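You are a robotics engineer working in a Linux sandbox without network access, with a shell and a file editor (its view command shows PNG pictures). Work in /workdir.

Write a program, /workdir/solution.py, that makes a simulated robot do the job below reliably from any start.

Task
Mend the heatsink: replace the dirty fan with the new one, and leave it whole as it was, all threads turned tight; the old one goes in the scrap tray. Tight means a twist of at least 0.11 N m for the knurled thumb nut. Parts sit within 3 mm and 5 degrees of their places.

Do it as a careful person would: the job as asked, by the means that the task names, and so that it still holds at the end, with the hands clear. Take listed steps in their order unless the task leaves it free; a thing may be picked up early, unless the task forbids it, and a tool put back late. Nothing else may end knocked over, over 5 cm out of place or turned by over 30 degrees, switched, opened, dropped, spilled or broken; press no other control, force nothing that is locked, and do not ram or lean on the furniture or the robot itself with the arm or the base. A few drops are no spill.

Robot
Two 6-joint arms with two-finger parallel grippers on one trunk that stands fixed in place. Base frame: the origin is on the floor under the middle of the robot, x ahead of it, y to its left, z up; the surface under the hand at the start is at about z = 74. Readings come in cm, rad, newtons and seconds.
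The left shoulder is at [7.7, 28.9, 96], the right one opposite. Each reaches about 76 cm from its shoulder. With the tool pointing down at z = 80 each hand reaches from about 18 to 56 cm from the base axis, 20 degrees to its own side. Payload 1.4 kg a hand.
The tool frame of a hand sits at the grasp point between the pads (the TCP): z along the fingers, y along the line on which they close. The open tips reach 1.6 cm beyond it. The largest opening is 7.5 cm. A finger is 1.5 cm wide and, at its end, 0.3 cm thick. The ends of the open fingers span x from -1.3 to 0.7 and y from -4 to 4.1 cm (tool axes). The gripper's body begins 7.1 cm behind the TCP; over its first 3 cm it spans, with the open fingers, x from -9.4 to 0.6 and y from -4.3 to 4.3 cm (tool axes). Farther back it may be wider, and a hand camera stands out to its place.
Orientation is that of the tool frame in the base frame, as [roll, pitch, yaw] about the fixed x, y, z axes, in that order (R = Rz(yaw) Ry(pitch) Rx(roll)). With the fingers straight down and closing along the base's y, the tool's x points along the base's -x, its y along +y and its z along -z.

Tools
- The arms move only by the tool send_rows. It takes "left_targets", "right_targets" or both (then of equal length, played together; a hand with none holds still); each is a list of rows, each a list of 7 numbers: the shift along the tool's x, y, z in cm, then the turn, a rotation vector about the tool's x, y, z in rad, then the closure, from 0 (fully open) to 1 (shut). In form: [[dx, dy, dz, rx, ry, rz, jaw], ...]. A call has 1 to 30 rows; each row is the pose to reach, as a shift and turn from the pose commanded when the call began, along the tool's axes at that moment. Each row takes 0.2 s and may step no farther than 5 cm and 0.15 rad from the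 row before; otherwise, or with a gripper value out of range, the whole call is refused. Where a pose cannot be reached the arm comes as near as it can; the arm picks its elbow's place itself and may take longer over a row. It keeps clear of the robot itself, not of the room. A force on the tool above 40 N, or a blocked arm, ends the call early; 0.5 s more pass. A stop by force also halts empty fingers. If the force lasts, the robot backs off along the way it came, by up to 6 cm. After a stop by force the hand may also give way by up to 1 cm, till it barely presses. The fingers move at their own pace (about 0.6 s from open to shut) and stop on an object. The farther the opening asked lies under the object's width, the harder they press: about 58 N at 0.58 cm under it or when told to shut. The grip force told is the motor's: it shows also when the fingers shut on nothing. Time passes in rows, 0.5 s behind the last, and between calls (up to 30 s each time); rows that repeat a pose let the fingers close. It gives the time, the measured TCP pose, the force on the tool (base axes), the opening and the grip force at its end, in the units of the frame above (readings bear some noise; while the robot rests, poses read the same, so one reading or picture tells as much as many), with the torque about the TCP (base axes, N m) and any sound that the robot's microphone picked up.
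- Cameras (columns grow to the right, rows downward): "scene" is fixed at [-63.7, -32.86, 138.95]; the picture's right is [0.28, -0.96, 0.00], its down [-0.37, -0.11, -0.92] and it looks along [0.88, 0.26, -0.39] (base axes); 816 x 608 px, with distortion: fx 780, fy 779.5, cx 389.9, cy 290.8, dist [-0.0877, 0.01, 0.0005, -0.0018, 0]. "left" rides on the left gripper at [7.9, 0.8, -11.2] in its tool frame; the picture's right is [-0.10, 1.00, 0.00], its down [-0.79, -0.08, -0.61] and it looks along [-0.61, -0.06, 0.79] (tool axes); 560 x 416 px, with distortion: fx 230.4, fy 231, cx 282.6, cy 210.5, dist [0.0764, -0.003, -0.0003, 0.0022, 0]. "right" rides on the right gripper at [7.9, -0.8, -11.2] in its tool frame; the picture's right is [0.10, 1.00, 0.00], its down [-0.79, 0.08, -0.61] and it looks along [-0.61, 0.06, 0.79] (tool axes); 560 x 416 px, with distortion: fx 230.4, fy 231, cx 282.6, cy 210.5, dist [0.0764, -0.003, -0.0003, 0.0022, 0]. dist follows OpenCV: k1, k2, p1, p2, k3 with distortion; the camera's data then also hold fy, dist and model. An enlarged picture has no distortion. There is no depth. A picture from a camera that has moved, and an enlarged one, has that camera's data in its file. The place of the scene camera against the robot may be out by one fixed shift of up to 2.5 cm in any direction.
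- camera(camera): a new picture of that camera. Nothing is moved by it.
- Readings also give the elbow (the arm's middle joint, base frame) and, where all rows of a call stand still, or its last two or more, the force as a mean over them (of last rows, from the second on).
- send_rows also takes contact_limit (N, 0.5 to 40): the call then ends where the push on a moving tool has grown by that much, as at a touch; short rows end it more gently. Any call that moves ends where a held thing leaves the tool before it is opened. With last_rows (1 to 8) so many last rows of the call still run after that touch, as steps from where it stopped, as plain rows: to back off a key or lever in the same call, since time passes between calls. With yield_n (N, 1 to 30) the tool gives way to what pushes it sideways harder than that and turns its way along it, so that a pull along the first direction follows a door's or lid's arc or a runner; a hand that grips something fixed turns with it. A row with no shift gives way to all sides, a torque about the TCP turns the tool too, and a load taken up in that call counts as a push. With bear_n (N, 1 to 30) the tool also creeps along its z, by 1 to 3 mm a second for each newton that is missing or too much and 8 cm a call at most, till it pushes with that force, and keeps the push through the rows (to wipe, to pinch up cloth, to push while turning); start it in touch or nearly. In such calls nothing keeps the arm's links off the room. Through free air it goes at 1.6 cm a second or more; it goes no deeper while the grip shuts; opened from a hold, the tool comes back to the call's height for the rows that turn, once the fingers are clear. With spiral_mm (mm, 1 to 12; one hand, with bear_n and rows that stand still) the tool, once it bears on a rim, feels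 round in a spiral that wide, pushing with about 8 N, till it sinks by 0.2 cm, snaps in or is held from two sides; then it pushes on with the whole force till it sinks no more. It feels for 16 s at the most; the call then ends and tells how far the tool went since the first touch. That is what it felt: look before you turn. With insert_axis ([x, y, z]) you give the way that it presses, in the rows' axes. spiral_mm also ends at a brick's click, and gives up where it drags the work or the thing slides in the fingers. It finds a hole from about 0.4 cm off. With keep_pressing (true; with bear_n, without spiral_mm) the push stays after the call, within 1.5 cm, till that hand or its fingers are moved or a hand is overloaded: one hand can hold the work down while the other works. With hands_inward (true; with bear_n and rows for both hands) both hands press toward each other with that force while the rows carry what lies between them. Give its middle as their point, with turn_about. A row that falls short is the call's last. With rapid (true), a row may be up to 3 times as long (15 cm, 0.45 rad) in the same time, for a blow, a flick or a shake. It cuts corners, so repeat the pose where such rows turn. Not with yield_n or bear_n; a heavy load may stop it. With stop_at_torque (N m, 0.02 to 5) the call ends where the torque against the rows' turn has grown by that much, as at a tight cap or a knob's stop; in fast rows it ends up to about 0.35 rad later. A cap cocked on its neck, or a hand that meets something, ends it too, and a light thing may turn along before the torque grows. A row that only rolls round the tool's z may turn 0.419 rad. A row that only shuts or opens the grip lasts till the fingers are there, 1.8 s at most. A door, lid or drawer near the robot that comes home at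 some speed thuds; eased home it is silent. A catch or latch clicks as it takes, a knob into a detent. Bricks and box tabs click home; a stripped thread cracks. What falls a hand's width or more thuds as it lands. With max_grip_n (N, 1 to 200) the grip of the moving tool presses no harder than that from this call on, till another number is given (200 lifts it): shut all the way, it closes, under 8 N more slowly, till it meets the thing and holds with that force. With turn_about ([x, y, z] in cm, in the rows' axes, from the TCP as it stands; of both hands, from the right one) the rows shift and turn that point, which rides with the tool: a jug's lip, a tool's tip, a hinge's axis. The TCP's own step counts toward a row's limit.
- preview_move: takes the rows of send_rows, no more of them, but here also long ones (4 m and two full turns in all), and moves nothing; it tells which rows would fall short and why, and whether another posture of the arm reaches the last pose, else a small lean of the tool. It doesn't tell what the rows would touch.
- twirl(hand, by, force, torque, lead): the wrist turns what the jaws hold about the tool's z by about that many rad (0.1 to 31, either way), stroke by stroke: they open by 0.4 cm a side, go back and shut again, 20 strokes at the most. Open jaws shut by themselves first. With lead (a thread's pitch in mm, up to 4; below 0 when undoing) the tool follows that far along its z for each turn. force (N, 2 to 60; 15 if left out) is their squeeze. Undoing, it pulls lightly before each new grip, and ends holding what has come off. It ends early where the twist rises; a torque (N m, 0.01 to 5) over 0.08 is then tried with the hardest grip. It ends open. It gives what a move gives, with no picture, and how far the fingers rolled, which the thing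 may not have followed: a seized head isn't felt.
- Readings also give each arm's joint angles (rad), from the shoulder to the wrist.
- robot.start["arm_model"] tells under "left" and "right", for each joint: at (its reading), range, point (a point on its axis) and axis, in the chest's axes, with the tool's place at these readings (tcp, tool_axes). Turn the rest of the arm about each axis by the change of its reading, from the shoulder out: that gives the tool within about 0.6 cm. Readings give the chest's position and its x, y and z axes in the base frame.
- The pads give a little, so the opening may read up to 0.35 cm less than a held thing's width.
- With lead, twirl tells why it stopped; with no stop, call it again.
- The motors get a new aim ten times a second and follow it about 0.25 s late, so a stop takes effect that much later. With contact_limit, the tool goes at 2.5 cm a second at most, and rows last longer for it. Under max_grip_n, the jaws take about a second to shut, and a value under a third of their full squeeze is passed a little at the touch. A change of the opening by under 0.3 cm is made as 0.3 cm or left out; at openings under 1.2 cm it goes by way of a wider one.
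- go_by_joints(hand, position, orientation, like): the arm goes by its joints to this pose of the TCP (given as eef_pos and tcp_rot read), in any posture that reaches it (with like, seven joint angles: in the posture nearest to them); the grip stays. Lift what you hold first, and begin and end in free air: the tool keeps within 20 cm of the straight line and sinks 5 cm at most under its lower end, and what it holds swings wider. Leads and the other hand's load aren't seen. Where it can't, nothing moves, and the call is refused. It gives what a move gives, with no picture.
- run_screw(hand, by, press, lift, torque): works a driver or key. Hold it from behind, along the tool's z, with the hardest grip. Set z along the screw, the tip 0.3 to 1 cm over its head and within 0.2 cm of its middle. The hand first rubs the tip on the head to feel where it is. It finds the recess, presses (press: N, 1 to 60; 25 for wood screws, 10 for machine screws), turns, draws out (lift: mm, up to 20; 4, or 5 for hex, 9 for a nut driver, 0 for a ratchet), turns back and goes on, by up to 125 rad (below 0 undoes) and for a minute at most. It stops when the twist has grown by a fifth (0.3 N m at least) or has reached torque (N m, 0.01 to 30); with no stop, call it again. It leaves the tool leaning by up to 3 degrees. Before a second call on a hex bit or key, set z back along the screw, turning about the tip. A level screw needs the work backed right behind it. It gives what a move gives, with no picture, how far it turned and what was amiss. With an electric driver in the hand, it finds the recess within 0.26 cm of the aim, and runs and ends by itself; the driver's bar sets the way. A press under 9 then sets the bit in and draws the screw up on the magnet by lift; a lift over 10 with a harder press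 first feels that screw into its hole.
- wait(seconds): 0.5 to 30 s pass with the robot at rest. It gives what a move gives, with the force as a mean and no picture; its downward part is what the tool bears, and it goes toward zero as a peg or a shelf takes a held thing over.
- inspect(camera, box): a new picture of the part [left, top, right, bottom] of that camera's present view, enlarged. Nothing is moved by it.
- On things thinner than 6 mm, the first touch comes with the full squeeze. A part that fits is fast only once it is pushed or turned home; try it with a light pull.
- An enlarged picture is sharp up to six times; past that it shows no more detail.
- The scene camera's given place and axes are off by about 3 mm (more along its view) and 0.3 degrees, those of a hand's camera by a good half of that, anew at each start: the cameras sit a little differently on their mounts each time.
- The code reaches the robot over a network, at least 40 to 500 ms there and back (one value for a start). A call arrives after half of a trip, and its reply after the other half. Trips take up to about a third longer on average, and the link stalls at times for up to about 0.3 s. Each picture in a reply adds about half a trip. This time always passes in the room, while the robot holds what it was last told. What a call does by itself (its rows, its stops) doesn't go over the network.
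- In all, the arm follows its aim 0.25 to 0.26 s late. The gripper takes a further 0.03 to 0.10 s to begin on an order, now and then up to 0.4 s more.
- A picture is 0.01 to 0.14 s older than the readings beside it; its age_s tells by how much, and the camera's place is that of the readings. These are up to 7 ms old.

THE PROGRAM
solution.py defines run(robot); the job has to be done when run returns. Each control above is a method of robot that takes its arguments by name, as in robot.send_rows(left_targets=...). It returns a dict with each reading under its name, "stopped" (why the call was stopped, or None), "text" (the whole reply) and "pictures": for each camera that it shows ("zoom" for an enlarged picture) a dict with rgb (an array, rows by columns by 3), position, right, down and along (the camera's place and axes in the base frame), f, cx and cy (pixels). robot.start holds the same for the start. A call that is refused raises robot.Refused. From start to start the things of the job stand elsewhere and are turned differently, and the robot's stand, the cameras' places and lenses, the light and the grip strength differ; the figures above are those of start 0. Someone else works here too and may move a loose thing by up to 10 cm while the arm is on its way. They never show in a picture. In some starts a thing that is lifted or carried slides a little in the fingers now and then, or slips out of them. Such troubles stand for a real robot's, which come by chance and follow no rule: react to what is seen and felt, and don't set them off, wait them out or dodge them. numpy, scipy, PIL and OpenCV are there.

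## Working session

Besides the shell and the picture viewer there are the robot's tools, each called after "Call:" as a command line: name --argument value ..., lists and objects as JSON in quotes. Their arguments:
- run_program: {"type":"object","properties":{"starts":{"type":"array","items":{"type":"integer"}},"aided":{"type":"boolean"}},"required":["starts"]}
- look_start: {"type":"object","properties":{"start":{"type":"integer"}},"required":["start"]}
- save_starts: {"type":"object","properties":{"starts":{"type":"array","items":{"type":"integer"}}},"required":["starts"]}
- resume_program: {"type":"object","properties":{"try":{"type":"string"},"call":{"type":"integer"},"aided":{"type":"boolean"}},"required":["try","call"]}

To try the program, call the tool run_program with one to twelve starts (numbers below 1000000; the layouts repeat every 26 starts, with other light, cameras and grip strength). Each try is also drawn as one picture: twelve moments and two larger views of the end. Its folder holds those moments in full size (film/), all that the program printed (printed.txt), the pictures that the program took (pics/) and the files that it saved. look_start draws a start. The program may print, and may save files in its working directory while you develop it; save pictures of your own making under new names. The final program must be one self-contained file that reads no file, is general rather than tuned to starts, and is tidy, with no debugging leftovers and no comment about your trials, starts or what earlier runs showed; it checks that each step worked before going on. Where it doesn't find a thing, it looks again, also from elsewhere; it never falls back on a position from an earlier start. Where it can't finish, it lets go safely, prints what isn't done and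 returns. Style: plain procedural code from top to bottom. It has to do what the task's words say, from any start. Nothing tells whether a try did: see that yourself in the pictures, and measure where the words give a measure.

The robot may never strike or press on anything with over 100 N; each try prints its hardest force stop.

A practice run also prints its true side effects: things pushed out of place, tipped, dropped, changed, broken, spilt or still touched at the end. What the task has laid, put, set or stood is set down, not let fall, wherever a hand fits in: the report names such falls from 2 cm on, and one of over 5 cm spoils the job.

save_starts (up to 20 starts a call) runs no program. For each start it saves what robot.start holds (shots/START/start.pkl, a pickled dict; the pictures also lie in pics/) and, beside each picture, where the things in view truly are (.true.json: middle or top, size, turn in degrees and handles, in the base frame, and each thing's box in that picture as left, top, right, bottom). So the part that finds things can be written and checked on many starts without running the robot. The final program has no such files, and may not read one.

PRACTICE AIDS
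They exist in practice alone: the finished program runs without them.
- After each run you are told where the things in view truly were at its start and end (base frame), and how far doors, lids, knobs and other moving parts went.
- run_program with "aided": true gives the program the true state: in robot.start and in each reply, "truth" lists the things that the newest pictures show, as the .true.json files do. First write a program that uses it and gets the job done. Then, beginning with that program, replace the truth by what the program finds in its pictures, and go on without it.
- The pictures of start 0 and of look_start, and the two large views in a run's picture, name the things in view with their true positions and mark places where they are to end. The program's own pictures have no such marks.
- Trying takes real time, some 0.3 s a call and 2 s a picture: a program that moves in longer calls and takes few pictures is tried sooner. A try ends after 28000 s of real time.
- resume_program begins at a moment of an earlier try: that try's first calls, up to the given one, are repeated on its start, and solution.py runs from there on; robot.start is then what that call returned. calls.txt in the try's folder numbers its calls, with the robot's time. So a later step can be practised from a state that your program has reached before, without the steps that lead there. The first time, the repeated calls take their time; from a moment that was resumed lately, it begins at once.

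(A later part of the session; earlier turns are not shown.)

```bash
cd /workdir; cat src/a_geo.py src/b_models.py src/c_vision.py
```

```text
"""Replaces the dirty fan of a heatsink. Lengths are in cm; poses are 4 x 4 matrices."""
import cv2
import numpy as np
from scipy.spatial.transform import Rotation

rad = np.radians
TABLE = 74.0
# The arms stand on a shelf that overhangs the table.
SHELF_FRONT, SHELF_UNDERSIDE, SHELF_TOP = 16, TABLE + 6, TABLE + 12
HANDS = ('left', 'right')
SQUARE = (0, 90, 180, 270)
# What is known of the arms and the things.
S = {'shelf': SHELF_FRONT}


# ---------------------------------------------------------------- poses

def pose(R=np.eye(3), p=(0, 0, 0)):
    T = np.eye(4)
    T[:3, :3], T[:3, 3] = R, p
    return T


def inv(T):
    return pose(T[:3, :3].T, -T[:3, :3].T @ T[:3, 3])


def rotv(v):
    return cv2.Rodrigues(np.array(v, float))[0]


def logr(R):
    return Rotation.from_matrix(R).as_rotvec()


def rz(degrees):
    return rotv([0, 0, rad(degrees)])


def spin(degrees):
    return pose(rz(degrees))


def app(T, points):
    return np.asarray(points, float) @ T[:3, :3].T + T[:3, 3]


def diff(A, B):
    """Shift and turn, in base axes, that lead from pose B to pose A."""
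    return np.r_[A[:3, 3] - B[:3, 3], logr(A[:3, :3] @ B[:3, :3].T)]


def shift(T, step):
    return pose(rotv(step[3:]) @ T[:3, :3], T[:3, 3] + step[:3])


def up(T, z):
    return pose(T[:3, :3], T[:3, 3] + [0, 0, z])


def norm(v):
    return float(np.linalg.norm(v))


def unit(v):
    return v / (np.linalg.norm(v, axis=-1, keepdims=True) + 1e-12)


def wrap(degrees, period=360):
    return (degrees + period / 2) % period - period / 2


def yaw_of(T):
    return np.degrees(np.arctan2(T[1, 0], T[0, 0]))


def lean_of(T):
    return np.degrees(np.arccos(np.clip(T[2, 2], -1, 1)))


def stands(T):
    return lean_of(T) < 45


def lies(T):
    return 45 <= lean_of(T) < 135


def rigid(axes, place):
    u, _, v = np.linalg.svd(np.array(axes).T)
    return pose(u @ v, place)


def corners(a, b, high, low=0):
    return np.array([(x, y, z) for x in (-a, a) for y in (-b, b) for z in (low, high)], float)


# ---------------------------------------------------------------- outlines of the things
# An outline has one row per edge point: place, direction of the edge, outward direction, and
# polarity (1: brighter outside, -1: darker outside, 0: either) and, for a wire, its radius.
# It depends on the eye's place.


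def line(a, b, outward, polarity, n, wire=0):
    a, b = np.array(a, float), np.array(b, float)
    places = a + (b - a) * (np.arange(n)[:, None] + 0.5) / n
    return np.c_[places, np.tile(np.r_[unit(b - a), outward, polarity, wire], (n, 1))]


def circle(centre, radius, polarity, n, wire=0):
    a = (np.arange(n) + 0.5) * 2 * np.pi / n
    c, s = np.cos(a), np.sin(a)
    outward = np.c_[c, s, 0 * a]
    return np.c_[centre + radius * outward, -s, c, 0 * a, outward, np.tile((polarity, wire), (n, 1))]


def rod(eye, core, radius):
    """Both flanks of a round rod that runs along the given core."""
    side = unit(np.cross(core[:, 3:6], eye - core[:, :3]))
    return np.vstack([np.c_[core[:, :3] + s * radius * side, core[:, 3:6], s * side, core[:, 9:]]
                      for s in (-1, 1)])


def block(eye, a, b, low, high, polarity, n):
    """The level edges that bound a box against its background."""
    edges = []
    for x, y in ((1, 0), (-1, 0), (0, 1), (0, -1)):
        outward, along = np.array([x, y, 0]), np.array([y, x, 0]) * (np.array([a, b, 0]) - 0.4)
        middle = outward * [a, b, 0]
        middle = middle + [0, 0, low if (eye - middle) @ outward > 0 else high]
        edges.append(line(middle - along, middle + along, outward, polarity, n))
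    return np.vstack(edges)


def holes(height, radius, polarity, n, wire=0):
    return [circle((x, y, height), radius, polarity, n, wire) for x in (-2.5, 2.5) for y in (-2.5, 2.5)]


def facing(eye, edges):
    return ((eye - edges[:, :3]) * edges[:, 6:9]).sum(1) > 0


def sink_outline(eye):
    """The edges of the base plate that the fins, the pipes and the stack leave in view."""
    edges = block(eye, 7.993, 6.491, 0.394, 1.0, 1, 50)
    for a, b, high in ((4.2, 4.0, 6.0), (6.0, 2.8, 4.5), (3.5, 3.5, 11.3)):
        near, far = ((np.array(c) - edges[:, :3]) / (eye - edges[:, :3] + 1e-9) for c in ((-a, -b, 1), (a, b, high)))
        edges = edges[np.maximum(near, far).min(1) < np.maximum(np.minimum(near, far).max(1), 0)]
    return edges


def rest_outline(eye):
    return block(eye, 4.5, 9, 0.1, 0.3, 1, 80)


def tray_outline(eye):
    """From close by, the inner rim of a near wall stands in for its foot, which may be out of view."""
    outer, inner = block(eye, 6.5, 6, 0.3, 3.5, 1, 60), block(eye, 6.2, 5.7, 3.5, 3.5, 0, 60)
    return np.where((facing(eye, outer) & (norm(eye) < 24))[:, None], inner, outer)


def frame(eye, high, polarity, n):
    """The edges that bound a square part against its background, from whatever side it is seen."""
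    edges = [line(rz(a) @ (3, -2.6, z), rz(a) @ (3, 2.6, z), rz(a) @ (1, 0, s), polarity, n) for a in SQUARE
             for z, s in ((0, -1), (high, 1)) if ((rz(-a) @ eye)[0] > 3) != (s * (eye[2] - z) > 0)]
    for a in SQUARE if abs(eye[2]) < 0.6 * norm(eye) else ():
        if (rz(-a) @ eye > 3)[:2].sum() == 1:
            flanks = rod(eye, line(rz(a) @ (2.55, 2.55, 0), rz(a) @ (2.55, 2.55, high), (0, 0, 0), polarity, int(5 * high)), 0.45)
            edges.append(flanks[flanks[:, 6:9] @ rz(a) @ (1, 1, 0) > 0])
    return edges


def cross(inner, outer, half, height, polarity, n):
    return [line(rz(a) @ (inner, half * s, height), rz(a) @ (outer, half * s, height), rz(a) @ (0, s, 0), polarity, n)
            for a in SQUARE for s in (-1, 1)]


def fan_outline(eye, label=1.125):
    face = 2.51 if eye[2] > 1.25 else 0
    hub = [circle((0, 0, 2.437), label, -1, 24)] if face else [circle((0, 0, 0), 1.26, 0, 16), *cross(1.35, 2.7, 0.17, 0, 0, 5)]
    return np.vstack([*frame(eye, 2.51, 0, 20), circle((0, 0, face), 2.84, 0, 60), *hub, *holes(face, 0.225, 1, 12)])


def filter_outline(eye):
    edges = frame(eye, 0.71, 1, 24)
    if eye[2] > 0:
        return np.vstack([*edges, circle((0, 0, 0.62), 2.683, -1, 48), *cross(0.3, 2.5, 0.1, 0.62, 1, 6), *holes(0.71, 0.225, 1, 8)])
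    rim, mesh, bars = circle((0, 0, 0), 2.683, 0, 48), circle((0, 0, 0.53), 2.683, -1, 48), np.vstack(cross(0.3, 2.3, 0.11, 0.53, 1, 6))
    bars[~facing(eye, bars), 2] = 0.38
    return np.vstack([*edges, rim, mesh[~facing(eye, mesh)], bars, *holes(0, 0.225, 1, 8)])


def guard_outline(eye):
    rings = [circle((0, 0, 0.735), radius, 0, n, 0.077)
             for radius, n in ((0.597, 16), (1.147, 24), (1.697, 32), (2.247, 32), (2.738, 32))]
    spokes = [line((0.5 * x, 0.5 * y, 0.59), (1.7 * x, 1.7 * y, 0.59), (x, -y, 0), 0, 12, 0.077)
              for x in (-1, 1) for y in (-1, 1)]
    face, back = (0.168, 0.02) if eye[2] > 0 else (0.02, 0.168)
    eyelets = np.vstack(holes(face, 0.46, 0, 16))
    eyelets[facing(eye, eyelets), 2] = back
    return np.vstack([*rings, *spokes, eyelets, *holes(face, 0.227, 0, 10)])


def nut_outline(eye):
    top, under, rim = circle((0, 0, 1.945), 0.905, 0, 64), circle((0, 0, 1.0), 0.903, 0, 64), circle((0, 0, 2.04), 0.83, 0, 48)
    flanks = rod(eye, line((0, 0, 1.1), (0, 0, 1.85), (0, 0, 0), 0, 8), 0.92)
    if eye[2] > 0.3 * norm(eye):
        return np.vstack([top[~facing(eye, top)], under[facing(eye, under)], rim[facing(eye, rim)], flanks])
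    foot, stem = circle((0, 0, 0), 0.37, 0, 28), rod(eye, line((0, 0, 0.05), (0, 0, 0.75), (0, 0, 0), 0, 12), 0.39)
    if eye[2] < -0.6 * norm(eye):
        return np.vstack([top[facing(eye, top)], under, foot, circle((0, 0, 0), 0.21, 0, 12), flanks, stem[::2]])
    return np.vstack([rim[facing(eye, rim) != (eye[2] > 2)], under[facing(eye, under)], foot[facing(eye, foot) != (eye[2] < 0)],
                      flanks, stem])


FINGER = np.array([[-4.005, 0.118, -2.648], [-1.639, -0.029, 0.071], [-0.369, -0.059, 1.304],
                   [0.616, -0.031, 1.401], [0.776, 0.115, 1.49], [0.771, 0.644, -1.435], [0.788, 1.99, -4.686]])


def finger_outline(opening):
    edges = []
    for s in (-1, 1):
        P = (FINGER + [0, opening / 2, 0]) * [1, s, 1]
        for a, side, n in ((0, -1, 16), (1, -1, 10), (2, -1, 8), (4, 1, 16), (5, 1, 20)):
            trim = (P[a + 1] - P[a]) * 0.06
            edges.append(line(P[a] + trim, P[a + 1] - trim, (0, side * s, 0), 1, n))
    return np.vstack(edges)


OUTLINE = {'sink': sink_outline, 'rest': rest_outline, 'tray': tray_outline, 'new fan': lambda eye: fan_outline(eye, 1.17),
           'dirty fan': fan_outline, 'filter': filter_outline, 'guard': guard_outline, 'nut': nut_outline}
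SIZE = {'sink': (8, 6.5, 1), 'rest': (4.5, 9, 1.2), 'tray': (6.5, 6, 3.5), 'new fan': (3, 3, 2.5),
        'dirty fan': (3, 3, 2.5), 'filter': (3, 3, 0.7), 'guard': (3, 3, 0.8), 'nut': (0.9, 0.9, 2)}
TURNS = {'sink': 180, 'rest': 180, 'tray': 180, 'new fan': 90, 'dirty fan': 90, 'filter': 90, 'guard': 90, 'nut': 1}
# Where a thing shows its colour (half sides and height), and the bounds of its blue-to-red ratio.
TINT = {'sink': (7.3, 5.8, 1, 0.55, 1.7), 'rest': (3.5, 6, 0.3, 0.65, 1.7), 'tray': (3, 3, 1.5, 0, 0.48),
        'new fan': (2.2, 2.2, 2.5, 1.25, 99), 'dirty fan': (2.2, 2.2, 2.5, 0, 0.9)}
# A nut that lies on its side or on its head, in a level frame under the middle of its head.
LYING = pose(rotv([0, np.pi / 2, 0]), (-1.52, 0, 0.9))
HEAD_DOWN = pose(rotv([0, np.pi, 0]), (0, 0, 2))


def tipped(kind, lean, turn=0):
    """A part that leans by so many degrees, in a level frame on the ground under its middle."""
    R = rotv([0, rad(lean), 0]) @ rz(turn)
    box = corners(*SIZE[kind]) @ R.T
    return pose(R, -np.r_[box.mean(0)[:2], box[:, 2].min()])


def restings(kind):
    """The ways in which a part that has fallen may come to rest."""
    if kind == 'nut':
        return [np.eye(4), LYING, HEAD_DOWN]
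    return ([tipped(kind, lean) for lean in np.arange(0, 181, 22.5)]
            + [tipped(kind, lean, turn) for lean in (22, 158) for turn in (22, 45, 68)])


# ---------------------------------------------------------------- finding outlines in pictures
# A picture carries 'camera', the camera's pose in the base frame, and 'free', a mask of the pixels
# that the robot's own hand does not cover.

def project(picture, points):
    X = app(inv(picture['camera']), points)
    z = np.maximum(X[..., 2], 0.5)
    x, y = X[..., 0] / z, X[..., 1] / z
    if 'dist' in picture:
        k1, k2, p1, p2, _ = picture['dist']
        r = np.minimum(x * x + y * y, 4)
        k = 1 + k1 * r + k2 * r * r
        x, y = x * k + 2 * p1 * x * y + p2 * (r + 2 * x * x), y * k + p1 * (r + 2 * y * y) + 2 * p2 * x * y
    return np.stack([picture['cx'] + picture['f'] * x, picture['cy'] + picture.get('fy', picture['f']) * y], -1) - 0.5


def sample(image, uv):
    uv = uv.astype(np.float32)
    return cv2.remap(image, uv[..., 0], uv[..., 1], cv2.INTER_LINEAR, borderMode=cv2.BORDER_CONSTANT)


def cover(picture, solids):
    """A copy of the picture in which the convex solids (lists of points) count as covered."""
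    free = picture.get('free', np.ones(picture['rgb'].shape[:2], np.float32)).copy()
    free[:4], free[-4:], free[:, :4], free[:, -4:] = 0, 0, 0, 0
    for points in solids:
        uv = np.clip(project(picture, points), -1e4, 1e4).astype(np.int32)
        cv2.fillConvexPoly(free, cv2.convexHull(uv), 0)
    return dict(picture, free=free)


def shrunk(picture, k):
    """An undistorted picture at k times its size."""
    M, size = np.float32([[k, 0, (k - 1) / 2], [0, k, (k - 1) / 2]]), tuple(int(k * n) for n in picture['free'].shape[::-1])
    return dict(picture, rgb=cv2.warpAffine(cv2.GaussianBlur(picture['rgb'], (0, 0), 0.35 / k), M, size),
                free=cv2.warpAffine(picture['free'], M, size), **{key: k * picture[key] for key in ('f', 'cx', 'cy')})


def behind_shelf(eye, places):
    rays = (eye - places) / (eye[2] - places[:, 2:] + 1e-9)
    return np.any([(places[:, 2] < z) & (z < eye[2]) & (places[:, 0] + rays[:, 0] * (z - places[:, 2]) < S['shelf'] + 0.6)
                   for z in (SHELF_UNDERSIDE, SHELF_TOP)], 0)


def shown(picture, places):
    free = sample(picture['free'], project(picture, places)[None])[0] > 0.99
    return free & ~behind_shelf(picture['camera'][:3, 3], places)


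def visible(picture, T, outline):
    """The outline's points that show: base-frame places, pixels, pixel normals and kinds."""
    E = outline(app(inv(T), picture['camera'][:3, 3]))
    places = app(T, E[:, :3])
    uv = project(picture, places)
    along, outward = (project(picture, app(T, E[:, :3] + 0.01 * E[:, k:k + 3])) - uv for k in (3, 6))
    normals = unit(along)[:, ::-1] * [-1, 1]
    normals *= np.where((normals * outward).sum(1) < 0, -1, 1)[:, None]
    keep = shown(picture, places)
    return places[keep], uv[keep], normals[keep], E[keep, 9:], keep


def nearest_edges(image, uv, normals, polarity, width, reach):
    """For each point, how many pixels along its normal the best edge lies, and whether there is one.
    A wire is a pair of opposite edges, width pixels to either side."""
    steps = np.arange(-reach - 1, reach + 1.01, 0.5)
    along = (normals[:, ::-1] * [-1, 1])[:, None]
    changes = []
    for side in (-1, 1):
        rays = uv[:, None] + normals[:, None] * (steps + side * width[:, None])[..., None]
        profile = sum(sample(image, rays + k * along) for k in (-2, -1, 0, 1, 2)) / 5
        changes.append(profile[:, 2:] - profile[:, :-2])
    pair = (changes[0] * changes[1]).mean(2) * np.where(width > 0, -1, 1)[:, None]
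    slope = np.where(polarity[:, None] == 0, np.sqrt(np.maximum(pair, -0.3 * pair)), changes[0].mean(2) * polarity[:, None])
    peaks = (slope[:, 1:-1] >= slope[:, :-2]) & (slope[:, 1:-1] > slope[:, 2:])
    merit = np.where(peaks, slope[:, 1:-1], 0) * np.exp(-0.5 * (steps[2:-2] / (reach + 0.5)) ** 2)
    row, best = np.arange(len(uv)), merit.argmax(1) + 1
    a, b, c = slope[row, best - 1], slope[row, best], slope[row, best + 1]
    offset = steps[best + 1] + np.clip(0.25 * (a - c) / np.minimum(a - 2 * b + c, -1e-6), -0.5, 0.5)
    return offset, (merit.max(1) > 0) & (b > 1.2 + 0.015 * profile[row, best + 1].mean(1))


def fit(picture, T, outline, spread, reaches=(8, 6, 4, 3, 2, 2, 1.5)):
    """Draws pose T onto the picture's edges; spread is how far it may be off (cm and rad, base axes).
    Gives the pose, the share of outline points that lie on an edge, and the fit's information matrix."""
    image = cv2.GaussianBlur(picture['rgb'].astype(np.float32), (0, 0), 0.8)
    first, stiffness = T, np.diag(0.5 / np.array(spread) ** 2)
    for reach in reaches:
        places, uv, normals, kinds, keep = visible(picture, T, outline)
        if len(uv) < 30:
            return first, 0.0, np.zeros((6, 6))
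        widths = kinds[:, 1] * picture['f'] / app(inv(picture['camera']), places)[:, 2]
        offset, found = nearest_edges(image, uv, normals, kinds[:, 0], widths, reach)
        pull = np.stack([((project(picture, places + 1e-4 * e) - uv) * normals).sum(1) * 1e4 for e in np.eye(3)], 1)
        J = np.c_[pull, np.cross(places - T[:3, 3], pull)]
        step = np.zeros(6)
        for width in (0.5, 0.35, 0.25, 0.2):
            weight = found / (1 + ((offset - J @ step) / max(width * reach, 0.6)) ** 2) ** 2
            information = (J.T * weight) @ J
            step = np.linalg.solve(information + stiffness, (J.T * weight) @ offset + stiffness @ diff(first, T))
        T = shift(T, step)
    DBG.update(keep=keep, q=uv + normals * offset[:, None], n=normals, J=J, inl=found & (abs(offset - J @ step) < 0.8), uv=uv)
    return T, float((found & (abs(offset - J @ step) < 0.8)).mean()), information


def from_above(picture, centre, radius, cell):
    """The picture redrawn on the level square round centre (rows along x), and which cells it shows."""
    steps = np.arange(-round(radius / cell), round(radius / cell) + 1) * cell
    ground = centre + np.stack(np.meshgrid(steps, steps, [0], indexing='ij'), -1)[:, :, 0]
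    uv = project(picture, ground)
    blur = 0.4 * cell * picture['f'] / norm(picture['camera'][:3, 3] - centre)
    image = cv2.GaussianBlur(picture['rgb'].astype(np.float32), (0, 0), max(blur, 0.5))
    ahead = app(inv(picture['camera']), ground)[..., 2] > 2
    return sample(image, uv), (sample(picture['free'], uv) > 0.99) & ahead


def search(picture, guesses, outline, size, radius, count=4):
    """Slides each guessed pose up to radius over the level; gives the poses that meet most edges."""
    cell = max(size[:2]) / 22
    half = int((np.hypot(*size[:2]) + size[2] * 1.5) / cell)
    eye = picture['camera'][:3, 3]
    level = np.median(app(guesses[0], outline(app(inv(guesses[0]), eye))[:, :3])[:, 2])
    centre = np.r_[app(guesses[0], (0, 0, size[2] / 2))[:2], level]
    image, inside = from_above(picture, centre, radius + half * cell, cell)
    image = np.log(image + 25)
    gx, gy = (cv2.Sobel(image, cv2.CV_32F, 1 - k, k) / 8 for k in (1, 0))
    field = np.dstack([(gx * gx - gy * gy).mean(2), 2 * (gx * gy).mean(2)])
    field /= np.linalg.norm(field, axis=2, keepdims=True) + 0.02 ** 2
    field = cv2.GaussianBlur(field * cv2.erode(np.float32(inside), np.ones((3, 3)))[..., None], (0, 0), 1.0)
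    found = []
    for T in guesses:
        E = outline(app(inv(T), eye))
        a, b = (app(T, E[:, :3] + 0.01 * k * E[:, 3:6]) - eye for k in (0, 1))
        a, b = ((eye + p * ((centre[2] - eye[2]) / p[:, 2:]) - centre)[:, :2] / cell for p in (a, b))
        angle = 2 * np.arctan2(*(b - a).T[::-1])
        template = np.zeros((2 * half + 1, 2 * half + 1, 2), np.float32)
        np.add.at(template, tuple(np.clip(np.round(a).astype(int) + half, 0, 2 * half).T),
                  -np.c_[np.cos(angle), np.sin(angle)] / len(E))
        score = cv2.matchTemplate(field, template, cv2.TM_CCORR)
        i, j = np.nonzero(score >= cv2.dilate(score, np.ones((9, 9))))
        for k in np.argsort(-score[i, j])[:count]:
            step = (np.array([i[k], j[k]]) - (len(score) - 1) / 2) * cell
            found.append((score[i[k], j[k]], shift(T, np.r_[step, 0, 0, 0, 0])))
    found.sort(key=lambda item: -item[0])
    DBG['scores'] = [s for s, _ in found[:count]]
    return [T for _, T in found[:count]]


def has_tint(picture, T, kind):
    if kind not in TINT:
        return True
    a, b, z, low, high = TINT[kind]
    places = app(T, corners(a, b, z, z))
    colours = sample(cv2.blur(picture['rgb'], (3, 3)), project(picture, places)[None])[0][shown(picture, places)] + 3.0
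    return len(colours) == 0 or low < np.median(colours[:, 2] / colours[:, 0]) < high


def detect(picture, kind, guesses, radius, spread, count=4):
    """The best fit of a thing within radius of the guessed poses: pose, share and information."""
    outline, best = OUTLINE[kind], (guesses[0], 0.0, None)
    scale = picture['f'] * max(SIZE[kind][:2]) / norm(picture['camera'][:3, 3] - guesses[0][:3, 3])
    reaches = [max(r * np.clip(scale / 140, 0.5, 1.6), 2) for r in (10, 8, 6, 4, 3, 2, 1)] + [1.5]
    for T in search(picture, guesses, outline, SIZE[kind], radius, count):
        result = fit(picture, T, outline, spread, reaches)
        if result[1] > best[1] and visible(picture, result[0], outline)[4].mean() > 0.45 and has_tint(picture, result[0], kind):
            best = result
    return best


def turned(T, kind, span=None):
    """Pose T at turns about the vertical: all that look different, or those within span degrees."""
    period, step = (360, 12) if abs(T[2, 2]) < 0.95 and (span is None or lies(T)) else (TURNS[kind], 4 if kind == 'guard' else 6)
    angles = np.arange(0, period, step) if span is None else step * np.arange(-(span // step), span // step + 1)
    pivot = app(T, (0, 0, 1.5 if kind == 'nut' else SIZE[kind][2] / 2))
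    return [pose(rz(a), pivot) @ pose(p=-pivot) @ T for a in angles if abs(a) < period]
DBG = {}
```

```bash
cd /workdir; cat src/d_arm.py
```

```text
# ---------------------------------------------------------------- the arms
# The arms are not where they read. A Kalman filter learns their errors, and the heatsink's place,
# from every picture of the heatsink's base plate.

JOINTS = [0, 1, 3, 4, 5, 6]
PER_ARM = 36


def reading(reply, hand):
    return pose(Rotation.from_euler('xyz', reply[hand + '_tcp_rot']).as_matrix(), reply[hand + '_eef_pos'])


def camera_pose(picture):
    return rigid([picture['right'], picture['down'], picture['along']], picture['position'])


def setup(robot):
    S.update(robot=robot, errors=np.zeros(2 * PER_ARM + 3), doubt=np.eye(2 * PER_ARM + 3), things={}, detours=[], shelf=SHELF_FRONT)
    for i, hand in enumerate(HANDS):
        lens, tool = robot.start['pictures'][hand], reading(robot.start, hand)
        mount = inv(tool) @ camera_pose(lens)
        S[hand] = dict(name=hand, model=robot.start['arm_model'][hand], lens=lens, given=mount, mount=mount,
                       columns=np.arange(PER_ARM) + i * PER_ARM, command=tool, adrift=True, width=7.5,
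                       load=None, barred=[], way_back=[], looks=0, gauged=False, trained=False)
    note(robot.start)


def note(reply):
    for hand in HANDS:
        if hand + '_tcp_rot' in reply:
            S[hand].update(read=reading(reply, hand), joints=np.array(reply[hand + '_joint angles'])[JOINTS],
                           opening=reply[hand + '_opening'], twist=reply[hand + '_torque'][2])
    return reply


def call(control, **arguments):
    return note(getattr(S['robot'], control)(**arguments))


def chain(arm, joints):
    """Tool pose, Jacobian, joint axes and points on them at these joint angles."""
    model, T, axes, points = arm['model'], pose(p=(0, 0, 96)), [], []
    for i, angle in zip(JOINTS, joints):
        axis, point = unit(np.array(model['axis'][i])), np.array(model['point'][i])
        axes.append(T[:3, :3] @ axis)
        points.append(app(T, point))
        R = rotv(axis * (angle - model['at'][i]))
        T = T @ pose(R, point - R @ point)
    T, axes, points = T @ rigid(model['tool_axes'], model['tcp']), np.array(axes), np.array(points)
    return T, np.vstack([np.cross(axes, T[:3, 3] - points).T, axes.T]), axes, points


def bearing(arm, place):
    d = place[:2] - np.array(arm['model']['point'][0][:2])
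    return np.degrees(np.arctan2(d[1], d[0]))


def heading(arm, T):
    """The tool's turn about the vertical, counted from the side on which the wrist can reach it."""
    ahead = bearing(arm, T[:3, 3])
    return ahead + wrap(np.degrees(np.arctan2(-T[0, 1], T[1, 1])) - ahead)


def joints_for(arm, T):
    """Joint angles for tool pose T, and how far they keep from their stops (below 0: out of reach)."""
    ahead, sense = bearing(arm, T[:3, 3]), arm['model']['axis'][0][2]
    joints = np.array([sense * rad(ahead), 0.6, 1.3, 1.2, 1.57, sense * rad(ahead - heading(arm, T))])
    low, high = np.array(arm['model']['range'])[JOINTS].T
    for _ in range(20):
        tool, J = chain(arm, joints)[:2]
        miss = diff(T, tool)
        if abs(miss).max() < 1e-3:
            return joints, min(((joints - low) * [1, 1, 0.6, 1, 1, 1]).min(),
                               ((high - joints) * [1, 1, 1, 2, 1, 1.5]).min())
        step = np.linalg.solve(J.T @ J + 1e-9 * np.eye(6), J.T @ miss)
        joints = joints + step * min(1, 0.4 / abs(step).max())
    return joints, -1.0


def lever(offset):
    """How a small shift and turn about a point moves a frame at this offset from it."""
    A = np.eye(6)
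    A[:3, 3:] = np.cross(np.eye(3), offset).T
    return A


def sensitivity(arm, joints):
    """How the tool's pose depends on the errors: the joints' offsets, scales and sag, the arm's
    stand, the tool's seat, and a part that holds only near the present posture."""
    T, J, axes, points = chain(arm, joints)
    middle = [0.5, 0.7, 1.2, 1.3, 1.57, 0]
    sag = (np.cross(points[5] - points, [0, 0, -1.0]) * axes).sum(1)
    F = np.zeros((6, len(S['errors'])))
    F[:, arm['columns']] = np.c_[J * rad(2), J * (joints - middle) * rad(0.2), J * sag * rad(0.06),
                                 lever(T[:3, 3] - [42, 0, 80]) * np.repeat([0.5, rad(0.5)], 3),
                                 np.kron(np.eye(2), T[:3, :3]) * np.repeat([0.05, rad(0.3)], 3),
                                 np.diag([0.1, 0.1, 0.06, rad(0.15), rad(0.15), rad(0.15)])]
    return F, J


def where(arm):
    """The tool's true pose as well as it is known, with the play in the shoulder."""
    F, J = sensitivity(arm, arm['joints'])
    lag = np.linalg.solve(J, diff(arm['command'], arm['read']))[0]
    return shift(arm['read'], F @ S['errors'] - J[:, 0] * rad(0.14) * np.tanh(lag / rad(0.1)))


def aim(arm, T, rounds=2):
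    """The command that takes the tool to the true pose T."""
    command = T
    for _ in range(rounds):
        command = shift(T, -sensitivity(arm, joints_for(arm, command)[0])[0] @ S['errors'])
    return command


def learn(arm, seen, information):
    """Updates the errors and the heatsink's place from the pose in which the heatsink was seen.
    The other things were placed against the heatsink and follow it, unless it has really moved."""
    sink, P = S['things']['sink'], S['doubt']
    miss = diff(seen, sink['pose'])
    H = -lever(sink['pose'][:3, 3] - where(arm)[:3, 3]) @ sensitivity(arm, arm['joints'])[0]
    H[[0, 1, 5], [-3, -2, -1]] = 1, 1, rad(3)
    noise = 0.5 * np.linalg.inv(information + 1e-3 * np.eye(6)) + np.diag([0.01] * 3 + [0.0005] * 3) ** 2
    surprise = miss @ np.linalg.solve(H @ P @ H.T + noise, miss)
    moved = arm['trained'] and (surprise > 40 or P[-1, -1] > 4)
    P[-3:, -3:] += np.eye(3) * (4 if moved else 1e-4)
    gain = P @ H.T @ np.linalg.inv(H @ P @ H.T + noise)
    S['errors'] += gain @ miss
    S['doubt'] = P - gain @ H @ P
    x, y, turn = S['errors'][-3:]
    middle = sink['pose'][:3, 3]
    change = pose(rz(3 * turn), middle + [x, y, 0]) @ pose(p=-middle)
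    for thing in [sink] if moved else S['things'].values():
        if not thing['mounted']:
            thing['pose'] = change @ thing['pose']
    S['errors'][-3:] = 0
    S['shelf'] = SHELF_FRONT + where(arm)[0, 3] - arm['read'][0, 3]
    DBG['learn'] = (miss, surprise)


def path(arm, A, B, step):
    """Poses from A to B, at most step cm and 0.14 rad apart, that keep the wrist off its stop."""
    a, b = heading(arm, A), heading(arm, B)
    level = rz(-a) @ A[:3, :3]
    lean, way = logr(rz(-b) @ B[:3, :3] @ level.T), B[:3, 3] - A[:3, 3]
    n = int(max(norm(way) / step, norm(lean + [0, 0, rad(b - a)]) / 0.14)) + 1
    return [pose(rz(a + (b - a) * s) @ rotv(lean * s) @ level, A[:3, 3] + way * s) for s in np.arange(1, n + 1) / n]


def send(arm, commands, step=3.0, **options):
    """Runs the arm through the commands; raises RuntimeError if it is stopped or falls short."""
    commands = [C for A, B in zip([arm['command']] + commands, commands) for C in path(arm, A, B, step)]
    while commands:
        batch, commands, start, before = commands[:30], commands[30:], arm['command'], arm['joints']
        rows = [inv(arm['command']) @ C for C in batch]
        rows = [np.r_[R[:3, 3], logr(R[:3, :3]), 1 - arm['width'] / 7.5].tolist() for R in rows]
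        reply = call('send_rows', **{arm['name'] + '_targets': rows}, **options)
        arm['command'] = batch[-1]
        local, fade = arm['columns'][-6:], np.exp(-0.03 - norm(arm['joints'] - before))
        S['errors'][local] *= fade
        S['doubt'][local] *= fade
        S['doubt'][:, local] *= fade
        S['doubt'][local, local] += 1 - fade ** 2
        trouble = reply['stopped'] or next((key for key in reply if 'out of reach' in key), None)
        if trouble:
            arm['barred'].append((batch + commands)[-1])
            trail = [start] + batch
            gaps = [norm(diff(C, arm['read']) * [1, 1, 1, 9, 9, 9]) for C in trail]
            back = [C for C, gap in zip(trail[:np.argmin(gaps)], gaps) if gap > 1][-1:]
            arm.update(command=arm['read'], adrift=True, way_back=[] if reply['stopped'] else back)
            raise RuntimeError(trouble)


def move(arm, T, step=0.4):
    send(arm, [aim(arm, T)], step)


def jaws(arm, width, force=200):
    arm['width'] = width
    send(arm, [arm['command']], max_grip_n=force)


def settle(arm, T, tolerance):
    """Takes out what the joints' friction leaves of the way to T."""
    for _ in range(4):
        miss = diff(T, where(arm))
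        if norm(miss[:3]) > 1.2:
            arm['barred'].append(arm['command'])
            raise RuntimeError('the hand is held up')
        if norm(miss[:2]) < tolerance and abs(miss[2]) < 1.5 * tolerance:
            return
        send(arm, [shift(arm['command'], 0.8 * miss)] * 2)


# ---------------------------------------------------------------- getting about

# The room that the robot keeps between a hand and its own body: pairs of balls in the tool's frame.
HAND_BALLS = np.array([(x, s * y, z, radius) for s in (-1, 1) for x, y, z, radius in (
    (-0.4, 3.3, 0.5, 1.5), (-0.5, 3.3, -0.7, 1.6), (-0.7, 3.3, -1.8, 1.8), (-1.8, 3.4, -4.3, 3.2), (-7.5, 4.3, -7, 2.5),
    (-1, 4.6, -6.7, 2.2), (8.5, 1, -11.6, 2.4), (-4.2, 0, -15, 3.8), (-4.3, 0, -23, 4.5))])


def place_of(name):
    thing = S['things'][name]
    return S['things']['sink']['pose'] @ thing['pose'] if thing['mounted'] else thing['pose']


def kind_of(name):
    return 'nut' if 'nut' in name else name


def solid(name, T, margin=0.0):
    a, b, high = SIZE[kind_of(name)]
    return app(T, corners(a + margin, b + margin, high + margin, -margin))


def pinch(point, yaw, tilt):
    """The tool leaning by tilt degrees, with the lowest corners of its fingers level with the point."""
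    t = rad(tilt)
    low = max(1.58 * np.cos(t) + 0.7 * np.sin(t), 1.5 * np.cos(t) - 0.45 * np.sin(t))
    return pose(rz(yaw) @ rotv([0, -t, 0]) @ np.diag([-1.0, 1, -1]), point + rz(yaw) @ [-0.12 - 0.01 * tilt, 0, low])


def over(T, z):
    """The tool z cm higher than at T, in the plane of its fingers."""
    return shift(T, np.r_[z * unit([0, 0, 1] - T[2, 1] * T[:3, 1]), 0, 0, 0])


def hand_points(width):
    """Points on the fingers, the gripper's body, the wrist and the camera, in the tool's frame."""
    fingers = ((0.7, 1.55, 0.3), (-0.45, 1.45, 0.3), (0.7, 0, 0.4), (-1.65, 0, 0.4), (0.7, -2.2, 1),
               (-3.6, -2.2, 1), (0.7, -4.7, 2), (-3, -4.7, 2), (-6.2, -4.7, 2), (-9.7, -5.4, 2))
    camera = ((3.5, -12), (6.2, -12.3), (9.6, -9.7), (11.3, -11.9))
    return np.array([(x, s * (width / 2 + thick), z) for s in (-1, 1) for x, z, thick in fingers]
                    + [(x, y, z) for x in (-9.4, -7, -4.4, -2, 0.6) for y in (-4.6, -2.3, 0, 2.3, 4.6) for z in (-7.1, -11)]
                    + [(x, y, z) for x in (-8, 0) for y in (-4, 0, 4) for z in (-15, -19, -23)]
                    + [(x, y, z) for x, z in camera for y in (-3, 0, 3)])


def rise_needed(T, points, skip=(), gap=0.8):
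    """How much higher than T the points must be to clear the things by gap."""
    need = 0.0
    for name, thing in S['things'].items():
        if name not in skip and not thing['mounted'] and name not in (S['left']['load'], S['right']['load']):
            local = app(inv(pose(rz(yaw_of(thing['pose'])), thing['pose'][:3, 3])) @ T, points)
            box = (*SIZE[kind_of(name)][:2], solid(name, thing['pose'])[:, 2].max() - thing['pose'][2, 3])
            for a, b, high in [(8, 6.5, 1), (6, 4.2, 5.8), (3.4, 3.4, 11.6)] if name == 'sink' else [box]:
                over = (abs(local[:, 0]) < a + gap) & (abs(local[:, 1]) < b + gap)
                need = max(need, high + gap - local[over, 2].min(initial=99))
    return need


def into_shelf(arm, command, gap, passing=False):
    """How far the hand and its load reach past the front of the robot's shelf.
    A hand that is passing up or down has to keep out from under it, too."""
    balls = HAND_BALLS
    if arm['load']:
        balls = np.vstack([balls, np.c_[solid(arm['load'], arm['held']), np.full(8, 0.5)]])
    x, _, z = app(command, balls[:, :3]).T
    beside = np.maximum(z - SHELF_TOP, 0 if passing else np.maximum(SHELF_UNDERSIDE - z, 0))
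    room = (balls[:, 3] + gap) ** 2 - beside ** 2
    return (SHELF_FRONT + np.sqrt(abs(room)) - x)[room > 0].max(initial=0)


def before_shelf(arm, T, passing=True):
    """T, drawn out from the shelf as far as needed, and in the plane of the fingers if that leads out."""
    way = np.cross(T[:3, 1], [0, 0, 1])
    way = way / way[0] if abs(way[0]) > 0.5 else np.array([1, 0, 0])
    return shift(T, np.r_[into_shelf(arm, aim(arm, T), 1.3 if passing else 0.3, passing) * way, 0, 0, 0])


def effort(arm, T, width, skip=(), rise=0.0):
    """The cost of working at T and up to rise above it; 30 or more: it collides or is out of reach."""
    if T[2, 2] > 0.35 or abs(T[2, 1]) > 0.75:
        return 200
    command = aim(arm, T, 1)
    margin = min(joints_for(arm, up(command, z))[1] for z in {0.0, rise})
    points = hand_points(width)
    hit = rise_needed(T, points, skip) + into_shelf(arm, command, 0)
    barred = any(norm(diff(command, B) * [1, 1, 0.3, 9, 9, 9]) < 2.2 for B in arm['barred'])
    grounded = app(T, points)[:, 2].min() < TABLE - 0.25
    return (100 * (margin < 0.08 or grounded) + 30 * (hit > 0) + 10 * hit + 50 * barred + 10 * max(0, 0.45 - margin)
            + abs(heading(arm, T) - bearing(arm, T[:3, 3])) / 150 + max(0, 17 - (T @ arm['mount'])[0, 3]) / 3
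            + 4 * into_shelf(arm, command, 0.8, True))


def eased(arm, T):
    """T, leaned outward as far as it takes to keep the wrist off its stop."""
    outward = rz(bearing(arm, T[:3, 3])) @ [0, -1, 0]
    leaning = (shift(T, np.r_[0, 0, 0, rad(a) * outward]) for a in range(0, 41, 4))
    return next((L for L in leaning if joints_for(arm, L)[1] > 0.1), T)


def lift(arm):
    send(arm, [eased(arm, before_shelf(arm, up(arm['command'], z), z > 2)) for z in (1.0, 2.0, 3.0)], 0.6)


def go(arm, T, width=None):
    """Goes up, over whatever is in the way, and down to T."""
    def over_shelf(X):
        command = aim(arm, X, 1)
        return next(z for z in range(40) if not into_shelf(arm, up(command, z), 1.2, True))

    start, points = where(arm), hand_points(max(arm['opening'], width or 0))
    if arm['load']:
        points = np.vstack([points, solid(arm['load'], arm['held'])])
    way = [start] + path(arm, start, T, 1.5)
    z = np.array([X[2, 3] + max(rise_needed(X, points, gap=1.5), over_shelf(X)) for X in way])
    z = np.max([z, np.r_[z[1:], 0], np.r_[0, z[:-1]]], 0)
    z = np.minimum(np.maximum.accumulate(z), np.maximum.accumulate(z[::-1])[::-1])
    commands = [eased(arm, aim(arm, up(X, height - X[2, 3]))) for X, height in zip(way, z)]
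    if z[0] > start[2, 3] + 0.3 or arm['adrift']:
        send(arm, commands[:1], 1.0)
    if arm['adrift']:
        call('go_by_joints', hand=arm['name'], position=commands[0][:3, 3].tolist(),
             orientation=Rotation.from_matrix(commands[0][:3, :3]).as_euler('xyz').tolist(),
             like=np.insert(arm['joints'], 2, 0).tolist())
        arm['adrift'] = False
    if width is not None:
        arm['width'] = width
    send(arm, commands[1:] + [eased(arm, aim(arm, T))] * 3, 1.8)


def glide(arm, T):
    """Takes a hand that is high above the table to T, turning all its joints evenly."""
    postures = np.linspace(arm['joints'], joints_for(arm, aim(arm, T))[0], 12)[1:-1]
    send(arm, [chain(arm, joints)[0] for joints in postures] + [aim(arm, T)] * 3, 1.8)


def park(arm):
    home, tool = pinch(np.array([27, 37 if arm['name'] == 'left' else -37, TABLE + 26]), 0, 0), where(arm)
    if tool[2, 3] > TABLE + 27 and lean_of(tool) < 145:
        glide(arm, home)
    elif norm(diff(tool, home)[:3]) > 4:
        go(arm, home)


def other_arm(arm):
    return S['left' if arm['name'] == 'right' else 'right']


def travel(arm, T, width=None):
    park(other_arm(arm))
    go(arm, T, width)
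```

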